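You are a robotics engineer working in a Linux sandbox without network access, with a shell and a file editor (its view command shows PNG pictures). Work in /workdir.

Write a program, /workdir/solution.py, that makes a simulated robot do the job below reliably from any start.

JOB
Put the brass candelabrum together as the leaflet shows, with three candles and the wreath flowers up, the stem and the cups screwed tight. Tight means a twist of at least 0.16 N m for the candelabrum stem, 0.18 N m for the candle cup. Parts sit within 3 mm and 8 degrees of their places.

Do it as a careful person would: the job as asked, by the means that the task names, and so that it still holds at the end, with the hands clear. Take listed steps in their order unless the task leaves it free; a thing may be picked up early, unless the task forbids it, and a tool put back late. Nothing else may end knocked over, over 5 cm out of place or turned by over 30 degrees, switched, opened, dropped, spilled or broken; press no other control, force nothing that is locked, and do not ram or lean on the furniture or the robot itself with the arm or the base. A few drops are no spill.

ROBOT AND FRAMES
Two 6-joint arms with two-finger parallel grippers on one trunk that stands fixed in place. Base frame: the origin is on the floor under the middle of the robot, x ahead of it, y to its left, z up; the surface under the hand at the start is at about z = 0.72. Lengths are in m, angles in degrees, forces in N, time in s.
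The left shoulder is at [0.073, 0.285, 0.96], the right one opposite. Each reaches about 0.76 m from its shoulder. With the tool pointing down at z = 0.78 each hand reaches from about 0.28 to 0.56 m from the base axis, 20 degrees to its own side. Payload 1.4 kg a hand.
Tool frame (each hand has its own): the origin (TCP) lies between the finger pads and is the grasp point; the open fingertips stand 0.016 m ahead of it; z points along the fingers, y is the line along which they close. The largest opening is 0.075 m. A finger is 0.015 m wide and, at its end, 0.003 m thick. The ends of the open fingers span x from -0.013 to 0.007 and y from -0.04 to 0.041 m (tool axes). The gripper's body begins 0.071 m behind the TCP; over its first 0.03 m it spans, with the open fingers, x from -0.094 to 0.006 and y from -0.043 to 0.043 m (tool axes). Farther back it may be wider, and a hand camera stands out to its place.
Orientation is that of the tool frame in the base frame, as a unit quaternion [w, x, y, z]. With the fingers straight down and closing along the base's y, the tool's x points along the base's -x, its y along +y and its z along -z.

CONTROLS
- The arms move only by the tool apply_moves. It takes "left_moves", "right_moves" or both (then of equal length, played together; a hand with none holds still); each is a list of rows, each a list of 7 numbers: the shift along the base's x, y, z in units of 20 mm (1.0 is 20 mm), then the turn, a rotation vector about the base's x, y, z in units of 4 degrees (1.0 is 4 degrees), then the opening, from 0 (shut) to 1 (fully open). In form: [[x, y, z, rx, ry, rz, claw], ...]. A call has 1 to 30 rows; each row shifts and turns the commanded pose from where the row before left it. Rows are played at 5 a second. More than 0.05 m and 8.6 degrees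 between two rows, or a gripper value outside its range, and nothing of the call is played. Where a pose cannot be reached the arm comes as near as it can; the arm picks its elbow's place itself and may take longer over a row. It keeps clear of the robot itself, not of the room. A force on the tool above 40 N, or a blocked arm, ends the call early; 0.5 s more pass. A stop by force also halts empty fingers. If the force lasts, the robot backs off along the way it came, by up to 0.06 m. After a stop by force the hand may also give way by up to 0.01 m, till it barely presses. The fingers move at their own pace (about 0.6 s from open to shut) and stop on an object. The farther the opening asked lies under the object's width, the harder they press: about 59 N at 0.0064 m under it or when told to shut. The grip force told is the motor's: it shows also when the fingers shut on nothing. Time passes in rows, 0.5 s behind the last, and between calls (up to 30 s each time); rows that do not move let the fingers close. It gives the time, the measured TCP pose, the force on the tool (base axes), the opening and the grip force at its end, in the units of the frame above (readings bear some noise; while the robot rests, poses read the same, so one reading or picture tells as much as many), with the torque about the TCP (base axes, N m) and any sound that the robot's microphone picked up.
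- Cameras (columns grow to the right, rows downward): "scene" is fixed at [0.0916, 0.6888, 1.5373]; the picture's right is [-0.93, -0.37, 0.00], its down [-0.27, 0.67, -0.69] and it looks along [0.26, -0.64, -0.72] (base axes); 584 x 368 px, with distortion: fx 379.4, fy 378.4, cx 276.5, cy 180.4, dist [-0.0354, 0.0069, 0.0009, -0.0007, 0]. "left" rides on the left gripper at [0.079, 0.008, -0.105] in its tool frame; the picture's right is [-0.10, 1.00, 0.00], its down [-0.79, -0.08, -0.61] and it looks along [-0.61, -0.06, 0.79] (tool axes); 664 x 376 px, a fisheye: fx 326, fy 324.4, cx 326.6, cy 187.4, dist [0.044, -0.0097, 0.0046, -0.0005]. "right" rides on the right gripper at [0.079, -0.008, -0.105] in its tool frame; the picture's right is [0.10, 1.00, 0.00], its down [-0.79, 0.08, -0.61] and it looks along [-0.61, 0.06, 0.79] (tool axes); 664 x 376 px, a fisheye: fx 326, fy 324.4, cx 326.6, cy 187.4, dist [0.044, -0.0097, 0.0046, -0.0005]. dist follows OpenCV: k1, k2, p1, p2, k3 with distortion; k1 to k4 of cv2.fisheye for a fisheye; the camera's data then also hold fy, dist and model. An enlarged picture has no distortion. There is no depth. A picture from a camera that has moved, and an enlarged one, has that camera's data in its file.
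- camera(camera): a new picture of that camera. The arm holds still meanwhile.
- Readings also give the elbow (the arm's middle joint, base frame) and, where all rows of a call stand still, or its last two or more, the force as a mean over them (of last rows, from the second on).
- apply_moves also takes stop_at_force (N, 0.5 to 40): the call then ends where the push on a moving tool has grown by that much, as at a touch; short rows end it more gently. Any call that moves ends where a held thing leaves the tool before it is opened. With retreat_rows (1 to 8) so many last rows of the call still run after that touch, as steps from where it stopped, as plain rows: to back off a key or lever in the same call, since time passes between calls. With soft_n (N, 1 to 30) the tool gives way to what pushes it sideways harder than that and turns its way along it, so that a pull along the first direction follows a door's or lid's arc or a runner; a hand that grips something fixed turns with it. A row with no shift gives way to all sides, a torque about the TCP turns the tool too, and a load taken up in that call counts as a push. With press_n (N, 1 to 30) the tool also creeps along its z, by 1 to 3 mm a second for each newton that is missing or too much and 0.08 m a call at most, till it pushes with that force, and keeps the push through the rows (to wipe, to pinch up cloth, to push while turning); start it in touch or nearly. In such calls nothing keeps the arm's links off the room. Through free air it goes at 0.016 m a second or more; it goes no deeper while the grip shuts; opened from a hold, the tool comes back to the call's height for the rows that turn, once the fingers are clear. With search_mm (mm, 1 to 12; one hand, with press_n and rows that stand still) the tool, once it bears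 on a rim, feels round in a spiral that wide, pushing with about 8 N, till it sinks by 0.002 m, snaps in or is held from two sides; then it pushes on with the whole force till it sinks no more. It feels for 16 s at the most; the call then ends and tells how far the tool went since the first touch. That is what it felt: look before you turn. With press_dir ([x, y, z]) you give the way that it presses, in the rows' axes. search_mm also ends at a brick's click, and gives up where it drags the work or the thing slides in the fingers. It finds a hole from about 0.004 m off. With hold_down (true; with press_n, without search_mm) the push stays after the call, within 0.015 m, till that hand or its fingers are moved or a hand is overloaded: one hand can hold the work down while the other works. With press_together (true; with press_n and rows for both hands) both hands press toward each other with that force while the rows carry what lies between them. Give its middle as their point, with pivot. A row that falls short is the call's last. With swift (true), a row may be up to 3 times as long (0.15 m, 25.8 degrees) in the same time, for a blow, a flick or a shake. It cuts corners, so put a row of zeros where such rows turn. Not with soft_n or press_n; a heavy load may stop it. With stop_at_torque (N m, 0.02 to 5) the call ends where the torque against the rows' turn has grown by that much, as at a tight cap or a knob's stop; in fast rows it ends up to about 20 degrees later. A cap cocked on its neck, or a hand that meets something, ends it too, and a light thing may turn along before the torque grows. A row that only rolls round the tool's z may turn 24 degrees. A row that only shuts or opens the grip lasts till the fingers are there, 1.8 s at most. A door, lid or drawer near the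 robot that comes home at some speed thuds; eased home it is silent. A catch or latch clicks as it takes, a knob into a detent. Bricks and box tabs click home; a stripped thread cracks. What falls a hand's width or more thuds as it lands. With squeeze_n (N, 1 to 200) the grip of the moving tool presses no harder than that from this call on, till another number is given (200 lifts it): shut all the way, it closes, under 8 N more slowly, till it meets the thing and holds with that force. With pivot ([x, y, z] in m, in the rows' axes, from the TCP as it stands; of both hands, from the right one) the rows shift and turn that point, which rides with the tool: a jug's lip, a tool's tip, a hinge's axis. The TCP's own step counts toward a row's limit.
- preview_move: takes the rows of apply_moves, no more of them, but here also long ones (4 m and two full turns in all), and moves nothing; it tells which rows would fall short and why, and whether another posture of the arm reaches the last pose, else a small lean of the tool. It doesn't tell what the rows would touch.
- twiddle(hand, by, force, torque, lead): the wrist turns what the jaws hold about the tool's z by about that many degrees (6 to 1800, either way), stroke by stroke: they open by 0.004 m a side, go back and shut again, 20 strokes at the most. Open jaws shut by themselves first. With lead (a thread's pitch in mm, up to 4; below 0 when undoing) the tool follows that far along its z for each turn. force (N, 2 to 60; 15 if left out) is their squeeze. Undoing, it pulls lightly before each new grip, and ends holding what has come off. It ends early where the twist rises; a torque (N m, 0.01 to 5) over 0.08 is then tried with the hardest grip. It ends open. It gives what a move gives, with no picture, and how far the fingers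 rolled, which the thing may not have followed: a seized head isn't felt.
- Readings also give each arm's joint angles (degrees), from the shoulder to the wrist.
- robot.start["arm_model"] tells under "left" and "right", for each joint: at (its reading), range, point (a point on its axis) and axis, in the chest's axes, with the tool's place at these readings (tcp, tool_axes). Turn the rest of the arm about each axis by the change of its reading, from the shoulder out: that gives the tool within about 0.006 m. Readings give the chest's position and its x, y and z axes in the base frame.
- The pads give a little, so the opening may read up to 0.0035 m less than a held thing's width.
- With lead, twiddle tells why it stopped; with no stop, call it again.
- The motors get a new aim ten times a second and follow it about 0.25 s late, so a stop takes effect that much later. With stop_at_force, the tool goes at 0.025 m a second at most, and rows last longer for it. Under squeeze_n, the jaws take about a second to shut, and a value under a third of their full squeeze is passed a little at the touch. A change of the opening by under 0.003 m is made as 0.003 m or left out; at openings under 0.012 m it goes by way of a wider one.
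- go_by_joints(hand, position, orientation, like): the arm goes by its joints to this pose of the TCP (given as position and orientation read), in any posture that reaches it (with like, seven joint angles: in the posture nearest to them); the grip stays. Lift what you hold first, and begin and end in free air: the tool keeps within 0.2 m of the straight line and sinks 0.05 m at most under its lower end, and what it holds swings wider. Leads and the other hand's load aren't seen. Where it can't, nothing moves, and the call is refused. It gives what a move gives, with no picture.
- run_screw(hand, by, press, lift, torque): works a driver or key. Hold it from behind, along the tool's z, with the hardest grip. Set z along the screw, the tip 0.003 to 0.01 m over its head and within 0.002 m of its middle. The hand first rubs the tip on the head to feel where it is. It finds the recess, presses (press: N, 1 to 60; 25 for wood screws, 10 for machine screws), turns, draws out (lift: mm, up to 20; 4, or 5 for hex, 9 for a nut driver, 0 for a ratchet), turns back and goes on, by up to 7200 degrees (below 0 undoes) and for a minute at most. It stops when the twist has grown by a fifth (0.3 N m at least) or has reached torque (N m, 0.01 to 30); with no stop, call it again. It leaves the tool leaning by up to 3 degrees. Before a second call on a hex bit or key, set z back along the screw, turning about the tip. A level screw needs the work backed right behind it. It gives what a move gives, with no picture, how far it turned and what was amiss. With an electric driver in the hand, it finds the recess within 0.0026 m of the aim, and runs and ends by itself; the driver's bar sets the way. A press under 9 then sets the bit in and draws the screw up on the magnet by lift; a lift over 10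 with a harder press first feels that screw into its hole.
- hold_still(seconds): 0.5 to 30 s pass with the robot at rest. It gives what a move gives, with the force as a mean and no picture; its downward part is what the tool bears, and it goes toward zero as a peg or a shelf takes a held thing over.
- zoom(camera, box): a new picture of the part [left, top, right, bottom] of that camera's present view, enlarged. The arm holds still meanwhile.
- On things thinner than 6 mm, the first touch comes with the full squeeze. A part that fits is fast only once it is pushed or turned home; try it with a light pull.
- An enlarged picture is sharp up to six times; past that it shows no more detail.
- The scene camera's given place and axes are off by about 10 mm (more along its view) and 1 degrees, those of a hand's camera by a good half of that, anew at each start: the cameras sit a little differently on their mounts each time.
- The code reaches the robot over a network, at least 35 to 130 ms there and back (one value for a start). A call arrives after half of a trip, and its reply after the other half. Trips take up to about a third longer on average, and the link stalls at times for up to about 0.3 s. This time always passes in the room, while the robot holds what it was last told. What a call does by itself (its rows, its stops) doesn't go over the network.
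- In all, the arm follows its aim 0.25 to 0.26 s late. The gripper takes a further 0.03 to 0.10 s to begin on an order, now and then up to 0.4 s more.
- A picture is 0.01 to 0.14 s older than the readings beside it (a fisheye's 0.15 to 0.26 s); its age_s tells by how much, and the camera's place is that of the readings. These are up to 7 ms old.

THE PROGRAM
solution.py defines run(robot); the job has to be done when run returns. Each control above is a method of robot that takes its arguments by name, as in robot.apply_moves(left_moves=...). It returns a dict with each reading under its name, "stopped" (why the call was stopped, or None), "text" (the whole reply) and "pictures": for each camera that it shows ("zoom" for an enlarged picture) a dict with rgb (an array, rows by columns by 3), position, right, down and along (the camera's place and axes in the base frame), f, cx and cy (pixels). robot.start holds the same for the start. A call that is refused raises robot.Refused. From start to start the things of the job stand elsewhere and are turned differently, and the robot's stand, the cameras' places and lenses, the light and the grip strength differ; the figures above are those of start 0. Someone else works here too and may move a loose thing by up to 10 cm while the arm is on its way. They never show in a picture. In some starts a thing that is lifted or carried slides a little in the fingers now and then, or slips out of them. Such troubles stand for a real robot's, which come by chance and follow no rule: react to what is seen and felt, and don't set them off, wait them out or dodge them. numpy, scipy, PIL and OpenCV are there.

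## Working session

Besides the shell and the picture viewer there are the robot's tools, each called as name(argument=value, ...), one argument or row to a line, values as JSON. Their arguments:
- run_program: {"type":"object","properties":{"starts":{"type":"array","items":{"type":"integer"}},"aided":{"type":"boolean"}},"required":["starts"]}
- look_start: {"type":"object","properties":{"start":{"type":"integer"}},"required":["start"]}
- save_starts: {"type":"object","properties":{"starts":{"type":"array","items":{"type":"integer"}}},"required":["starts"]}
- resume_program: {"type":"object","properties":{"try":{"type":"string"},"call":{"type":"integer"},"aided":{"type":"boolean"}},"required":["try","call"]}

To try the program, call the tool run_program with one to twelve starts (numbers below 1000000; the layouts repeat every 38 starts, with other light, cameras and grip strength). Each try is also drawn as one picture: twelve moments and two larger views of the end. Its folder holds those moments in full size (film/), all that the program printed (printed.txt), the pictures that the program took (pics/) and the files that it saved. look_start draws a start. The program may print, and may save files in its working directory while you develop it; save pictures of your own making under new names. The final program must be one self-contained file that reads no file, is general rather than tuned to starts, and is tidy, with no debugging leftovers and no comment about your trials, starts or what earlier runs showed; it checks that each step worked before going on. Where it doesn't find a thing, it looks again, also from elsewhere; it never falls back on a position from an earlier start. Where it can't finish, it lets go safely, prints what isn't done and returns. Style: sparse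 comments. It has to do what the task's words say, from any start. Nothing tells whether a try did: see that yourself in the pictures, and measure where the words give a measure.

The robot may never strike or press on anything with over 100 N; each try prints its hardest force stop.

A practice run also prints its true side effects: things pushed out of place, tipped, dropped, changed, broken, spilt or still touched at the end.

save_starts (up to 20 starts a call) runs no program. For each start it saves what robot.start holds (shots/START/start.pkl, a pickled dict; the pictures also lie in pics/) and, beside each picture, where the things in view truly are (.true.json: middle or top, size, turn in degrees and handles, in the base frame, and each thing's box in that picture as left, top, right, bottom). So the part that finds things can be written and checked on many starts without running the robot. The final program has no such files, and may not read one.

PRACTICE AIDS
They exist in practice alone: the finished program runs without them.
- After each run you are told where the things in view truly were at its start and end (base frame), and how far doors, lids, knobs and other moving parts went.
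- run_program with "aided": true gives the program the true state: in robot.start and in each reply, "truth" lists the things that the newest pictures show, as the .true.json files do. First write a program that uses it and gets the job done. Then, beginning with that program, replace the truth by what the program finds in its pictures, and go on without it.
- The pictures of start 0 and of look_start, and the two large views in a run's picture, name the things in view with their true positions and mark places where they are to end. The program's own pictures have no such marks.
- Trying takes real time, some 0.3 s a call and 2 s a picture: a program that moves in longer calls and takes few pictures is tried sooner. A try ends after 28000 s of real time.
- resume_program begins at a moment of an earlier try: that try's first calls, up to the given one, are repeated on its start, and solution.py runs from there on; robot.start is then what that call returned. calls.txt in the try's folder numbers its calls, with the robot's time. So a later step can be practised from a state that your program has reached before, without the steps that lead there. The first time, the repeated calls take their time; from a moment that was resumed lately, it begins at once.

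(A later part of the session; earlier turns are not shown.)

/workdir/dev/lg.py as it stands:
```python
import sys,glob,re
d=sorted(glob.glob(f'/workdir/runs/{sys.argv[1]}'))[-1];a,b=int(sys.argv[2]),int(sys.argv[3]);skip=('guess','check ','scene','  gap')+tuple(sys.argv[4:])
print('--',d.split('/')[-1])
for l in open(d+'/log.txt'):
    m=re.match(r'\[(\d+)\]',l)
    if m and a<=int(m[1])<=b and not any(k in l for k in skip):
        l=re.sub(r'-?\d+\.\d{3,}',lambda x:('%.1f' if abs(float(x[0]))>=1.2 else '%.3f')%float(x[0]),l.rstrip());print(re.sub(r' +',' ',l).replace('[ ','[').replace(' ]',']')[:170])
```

View /workdir/pics/s.png

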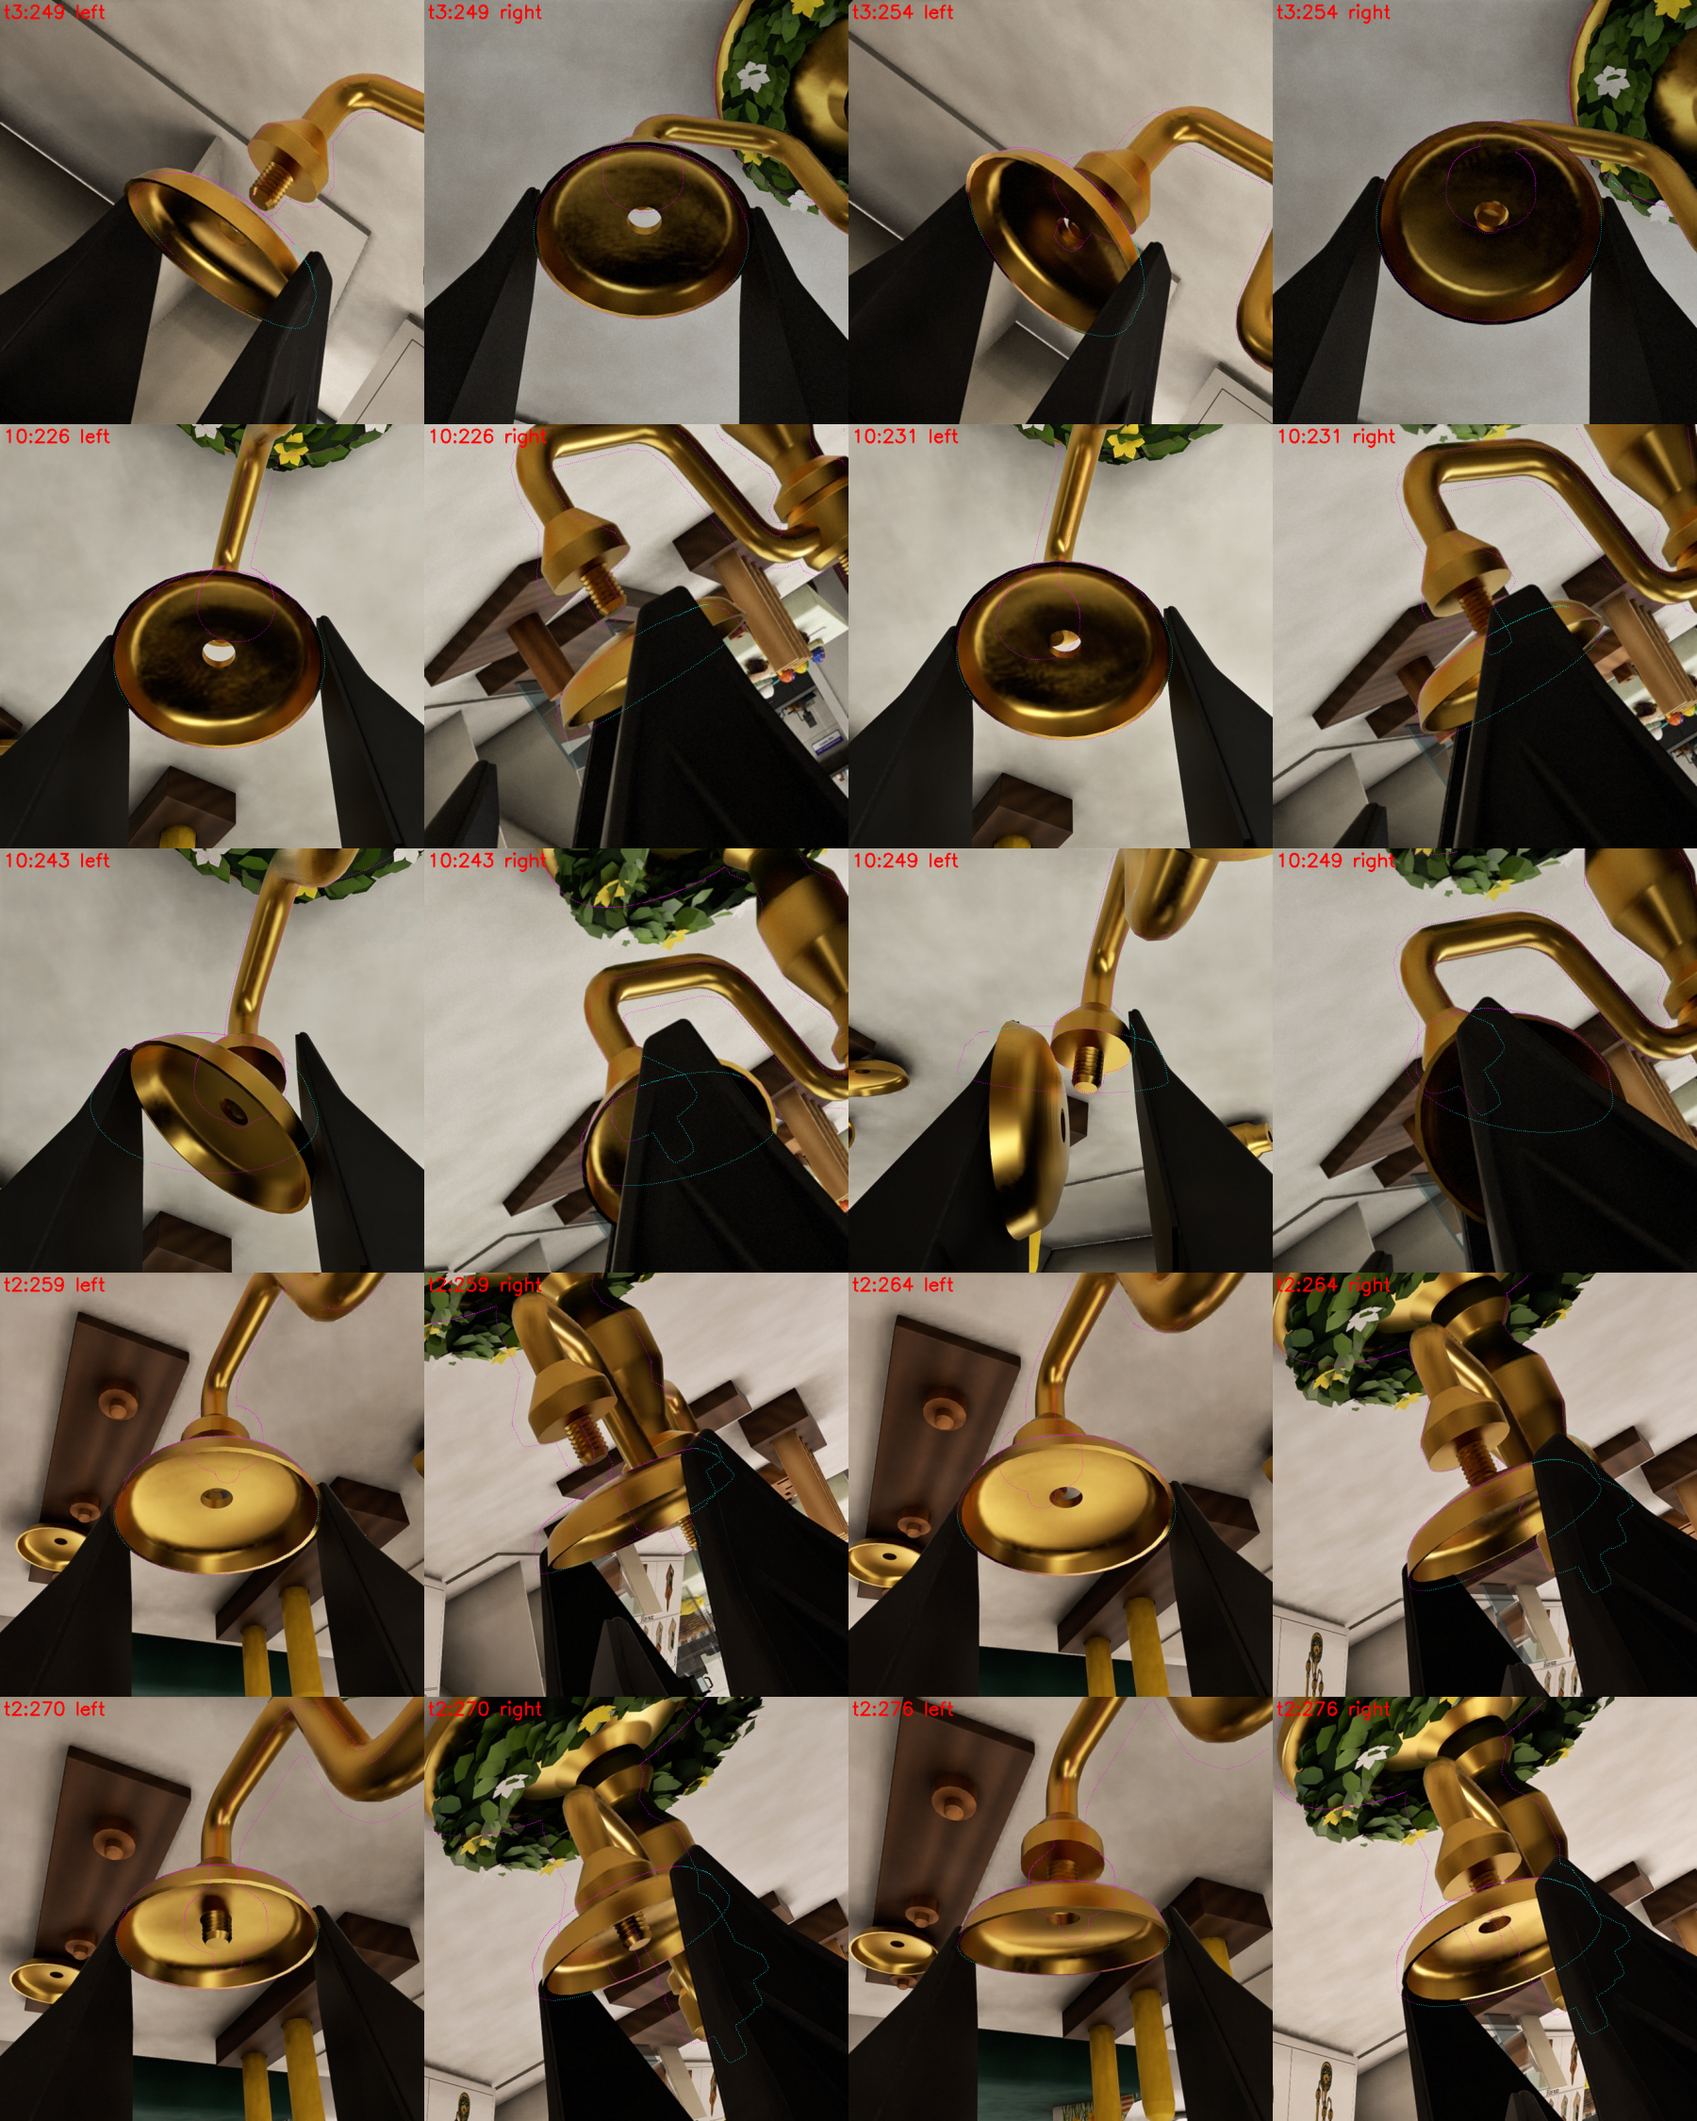

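```bash
cd /workdir && python3 dev/lg.py 050_start2 690 802 | cut -c1-125 | head -44;  python3 dev/lg.py 050_start6 508 600 | cut -c1-125| head -30
```

```text
-- 050_start2
[708] candelabrum 0.69 [0.522 -2.1 1.6]
[708] plan cup -1 [np.float64(0.75)] left [0.324 0.020 0.822] [0. 0. 1.]
[711] refine cup 0.48 [1.23 -6.5 -2.7]
[711] plan cup -1 [np.float64(1.34)] left [0.324 0.020 0.822] [0. 0. 1.]
[714] refine cup 0.44 [0.483 2.2 -0.215]
[715] pick cup left [-0.281 -2.2 0.957] tilt 65.0 [-0.019 -0. 0.015]
[721] watch right [-0.52 0.81 -0.26] 2.82
[724] measure cup 0.72 0.87 [4.4 0.1 -3.9] [0.2 11.9 0.5] base [-0.9 1. 2.6] [-0.1 -0.1 0.1]
[726] peck [-0.2 -0.2] [0.7 0.3 -2.4] [0.9 1.4 3.]
[729] peck [-0.6 -0.2] [-0.8 0.2 -2.8] [-3.1 1.5 4.1]
[732] peck [0.2 -1.] [0.8 -2. -1.5] [-0.3 0.7 3.2]
[735] peck [-0.2 -1.] [0.3 -1.9 -2.7] [-1.7 0.3 1.2]
[738] peck [-0.2 -0.6] [1.1 -2.8 -2.3] [1.7 0.3 0.1]
[741] peck [-0.2 -0.6] [0. -0.5 -2.1] [0.8 -0.1 1.5]
[744] measure cup 0.7 0.61 [-0.2 -0. -0.3] [0.1 -1.6 0.1] base [-0.2 -1.8 1.8] [-0.3 -0.1 0.3]
[746] peck [-0.2 -0.2] [0.7 -2.2 0.2] [0.7 0.5 2.9]
[749] peck [-0.2 0.2] [-0.7 -0.4 -0.5] [-2.5 1.4 3.1]
[752] peck [0.6 0.2] [1.3 0.2 -1.5] [0.5 -0.1 2.6]
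[755] peck [-0.2 0.6] [0.1 -0.8 0.1] [-2.2 2. 3.3]
[758] peck [-0.2 1.] [0.1 0.1 -1.7] [0.8 0.5 3.7]
[761] peck [-0.6 1.4] [0.2 -1. -0.3] [-0.7 0.9 4.9]
[764] measure cup 0.72 0.76 [1.3 0. -0.4] [-0.1 6. 0.] base [-0.1 -0.6 1.9] [-0.3 0.1 -0.3]
[766] peck [-0.2 -0.2] [1.3 -1.1 -1.2] [-0.5 0.1 4.3]
[769] peck [-0.2 0.2] [-0.8 -0.3 -2.] [-3.6 1.9 3.1]
[772] peck [0.2 0.6] [0.3 -0.1 -1.7] [-4.4 1.1 3.6]
[775] peck [0.2 1.4] [-0.3 0.2 -1.7] [0.3 0.8 2.5]
[778] peck [0.6 1.4] [-0.4 0.1 -1.7] [-4.4 1.2 3.2]
[781] peck [0.6 1.4] [0.7 -0.4 -1.] [-2.1 1.2 5.1]
[784] measure cup 0.64 0.78 [-0. 0. -0.1] [0. -0.1 0.] base [-0.6 0.5 3.1] [-0.5 0.2 -0.]
[786] peck [-0.2 -0.2] [-1.5 -1.2 -2.3] [0.3 0.3 3.]
[789] peck [0.2 0.2] [0.1 -0.2 -2.2] [-2.4 0. 1.7]
[792] peck [-0.2 1.] [-1.3 1. -1.7] [-2.1 0.4 2.3]
[795] peck [1. 0.6] [0.3 -0.5 -1.9] [1. 0.1 2.]
[798] peck [1. 1.] [-0.2 0. -1.4] [-3.3 1.1 1.6]
[801] peck [1. 1.] [-0.1 0.5 -1.8] [-3. 0.8 3.2]
[802] !! setback ('cup', -1) the cup does not go on
-- 050_start6
[508] measure pan 0.96 0.51 [1. 0.6 -0.8] [1.6 0.6 -0.3] base [-0.7 1.8 2.7] [0.4 0.1 0.2]
[508] sits pan [0.716 -0.129 -0.081] 2.4
[508] == done ('pan', 0)
[508] plan cup 0 [np.float64(0.72), np.float64(0.91), np.float64(0.76)] right [0.446 0.033 0.847] [0. 0. 1.]
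[513] refine cup 1.0 [2.1 1.4 0.14]
[514] pick cup right [-0.427 0.165 -0.096] tilt 80.0 [0.021 -0. 0.005]
[519] watch left [0.76 -0.62 -0.19] 1.56
[522] measure cup 0.96 0.55 [0.4 0.1 -0.] [0.1 -0.2 -0.6] base [3.2 -7.3 -3.1] [0.5 1.3 -14.7]
[524] peck [-0.2 -0.2] [2.4 0.8 -0.7] [-1.7 -1.8 2.9]
[527] peck [-0.2 -0.2] [1.9 2.1 -1.2] [0.3 -0.2 2.4]
[530] peck [-0.2 -0.2] [1.8 2. -1.1] [-0.4 -0.3 3.1]
[533] peck [-0.2 -0.2] [1. 1.3 -1.1] [-1.3 -1.2 2.5]
[536] peck [-0.2 -0.2] [0.8 1.4 -1.2] [-3.3 -1.5 2.5]
[539] peck [-0.2 -0.2] [1.6 2. -1.3] [-2.3 -1.7 2.5]
[542] measure cup 0.92 0.54 [-0.8 0.1 0.7] [-0.1 -0. 0.3] base [0.1 2.1 -2.3] [0.1 0.5 10.6]
[544] peck [-0.2 -0.2] [2.7 2.2 -1.4] [-2.4 -2.7 4.8]
[547] peck [-0.2 -0.2] [1.9 1.3 -1.2] [0. -1.1 2.3]
[550] peck [-0.2 -0.2] [2.4 1.7 -1.2] [-0.1 -0.9 2.7]
[553] peck [-0.2 -0.2] [1.7 1.1 -0.9] [-1.6 -2.2 4.1]
[556] peck [-0.2 -0.2] [1.7 1.3 -1.1] [-0.9 -1.1 2.9]
[559] peck [-0.2 -0.2] [1.7 1.4 -1.] [1. -1.1 2.6]
[562] measure cup 0.92 0.57 [-0.2 0. 0.2] [-0. 0.3 0.1] base [-0.1 0.5 -1.8] [0.5 0.6 -0.5]
[564] peck [-0.2 -0.2] [0.6 1.1 -1.5] [-1.2 -1.6 2.5]
[567] peck [-0.2 -0.6] [1. 1.1 -1.7] [-3.4 -1.7 2.5]
[570] peck [-0.2 -0.6] [1.6 1.3 -1.8] [-2.1 -0.1 2.5]
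[573] peck [-0.2 -0.6] [1.9 1.7 -1.5] [0. -0.5 2.6]
[576] peck [-0.2 -0.6] [1.4 1. -1.7] [-2. 0.8 2.9]
[579] peck [-0.2 -0.6] [1.6 1.3 -1.6] [-1.6 -1.5 2.9]
[582] measure cup 0.92 0.58 [0.2 -0. -0.2] [-0. 0.1 0.1] base [-0.1 -0.5 -2.1] [0.4 0.6 0.6]
```

```bash
cd /workdir && python3 dev/pv.py 4o 050_start2:724,744,784 050_start6:522,582 050_start9:250; python3 dev/lg.py 050_start9 146 254 peck| cut -c1-125
```

```text
-- 050_start9
[146] refine foot 1.0 [-1.8 3.9 0.346]
[146] == done ('foot', 0)
[146] room cup [0.291 -0.117 0.735] [0.326 0.359 0.735]
[150] refine cup 0.83 [-0.618 0.683 0.775]
[151] pick cup left [-1.4 0.921 0.931] tilt 95.0 [0.021 -0. -0.000]
[160] plan stem 0 [np.float64(1.45)] left [0.351 -0.014 0.748] [0. 0. 1.]
[163] refine stem 0.61 [-0.472 0.127 0.234]
[164] pick stem left [0.298 0.793 1.185] tilt 60.0 [-0.031 0. 0.025]
[170] watch right [0.01 0.97 -0.25] 1.43
[173] measure stem 0.62 0.97 [0.5 -0.1 -1.6] [0.4 0.3 0.7] base [-0.6 1.5 -0.1] [0.4 0.5 0.]
[184] measure stem 0.56 0.98 [-0.6 -0.6 0.2] [0.3 2.3 0.6] base [0.6 -0.1 0.9] [0.3 0.6 -0.]
[184] down [-0.2 -3.4 -8.4] [7. -1. -3.6] 0.008
[196] measure stem 0.57 0.95 [-0.1 0. -0.8] [-0. 2.5 0.1] base [0.2 0. 0.6] [0.4 0.6 0.]
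[216] measure stem 0.62 0.95 [0.1 0.1 -0.] [0. -0. 0.] base [-0.2 -0.3 0.7] [0.4 0.6 0.]
[236] measure stem 0.58 0.96 [0.1 0. 0.] [0. -0. 0.] base [0. 0.3 0.7] [0.4 0.5 0.]
[254] !! setback ('stem', 0) the stem does not go on
```

View /workdir/pics/s.png

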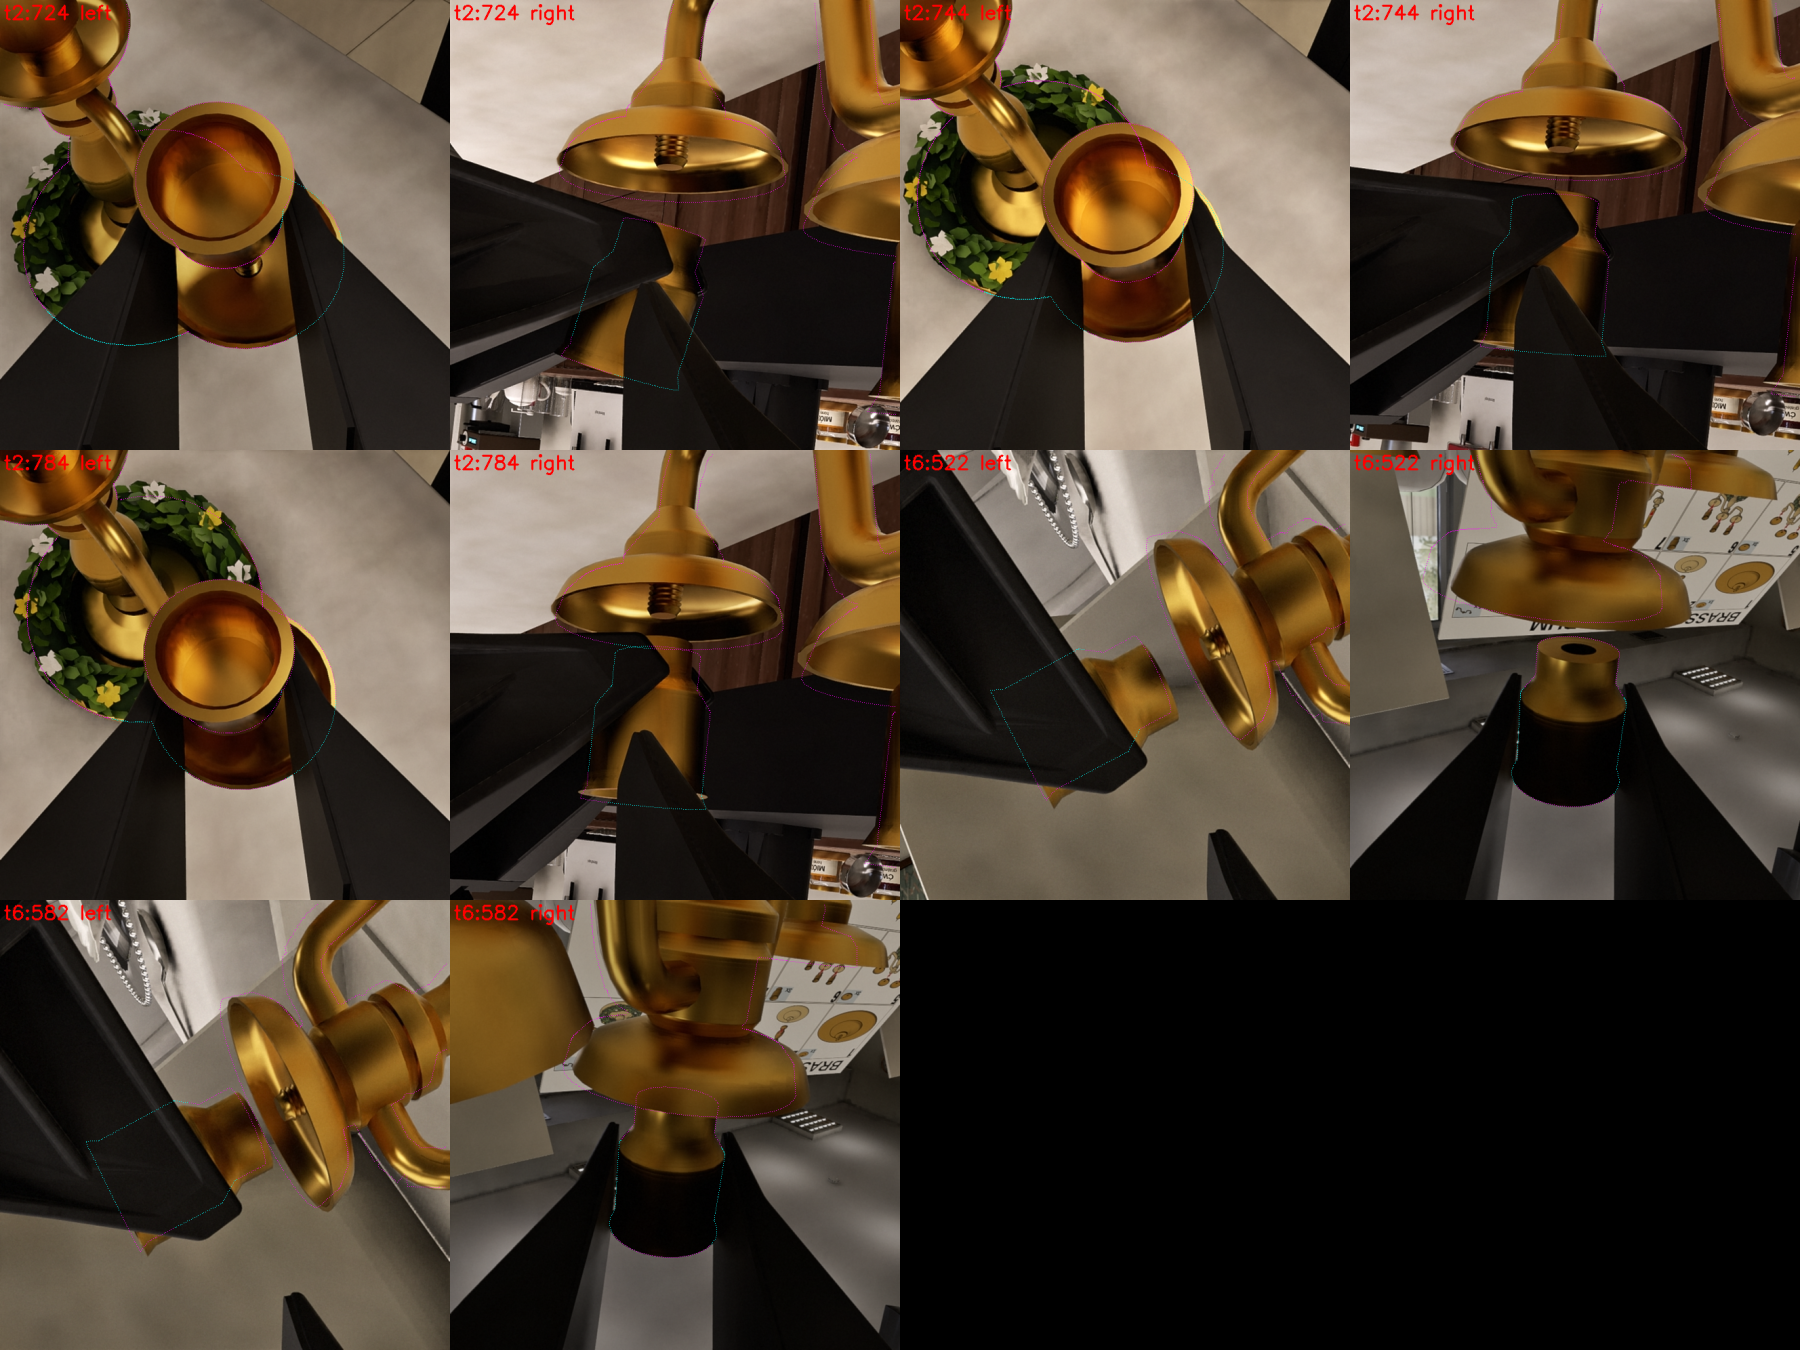

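```bash
cd /workdir && ls && wc -l src/*.py
```

```text
dev
pics
runs
shots
solution.py
src
start0
  334 src/a_arm.py
  189 src/b_view.py
  299 src/c_parts.py
  204 src/d_plan.py
  206 src/e_find.py
  210 src/f_hands.py
  512 src/g_job.py
 1954 total
```

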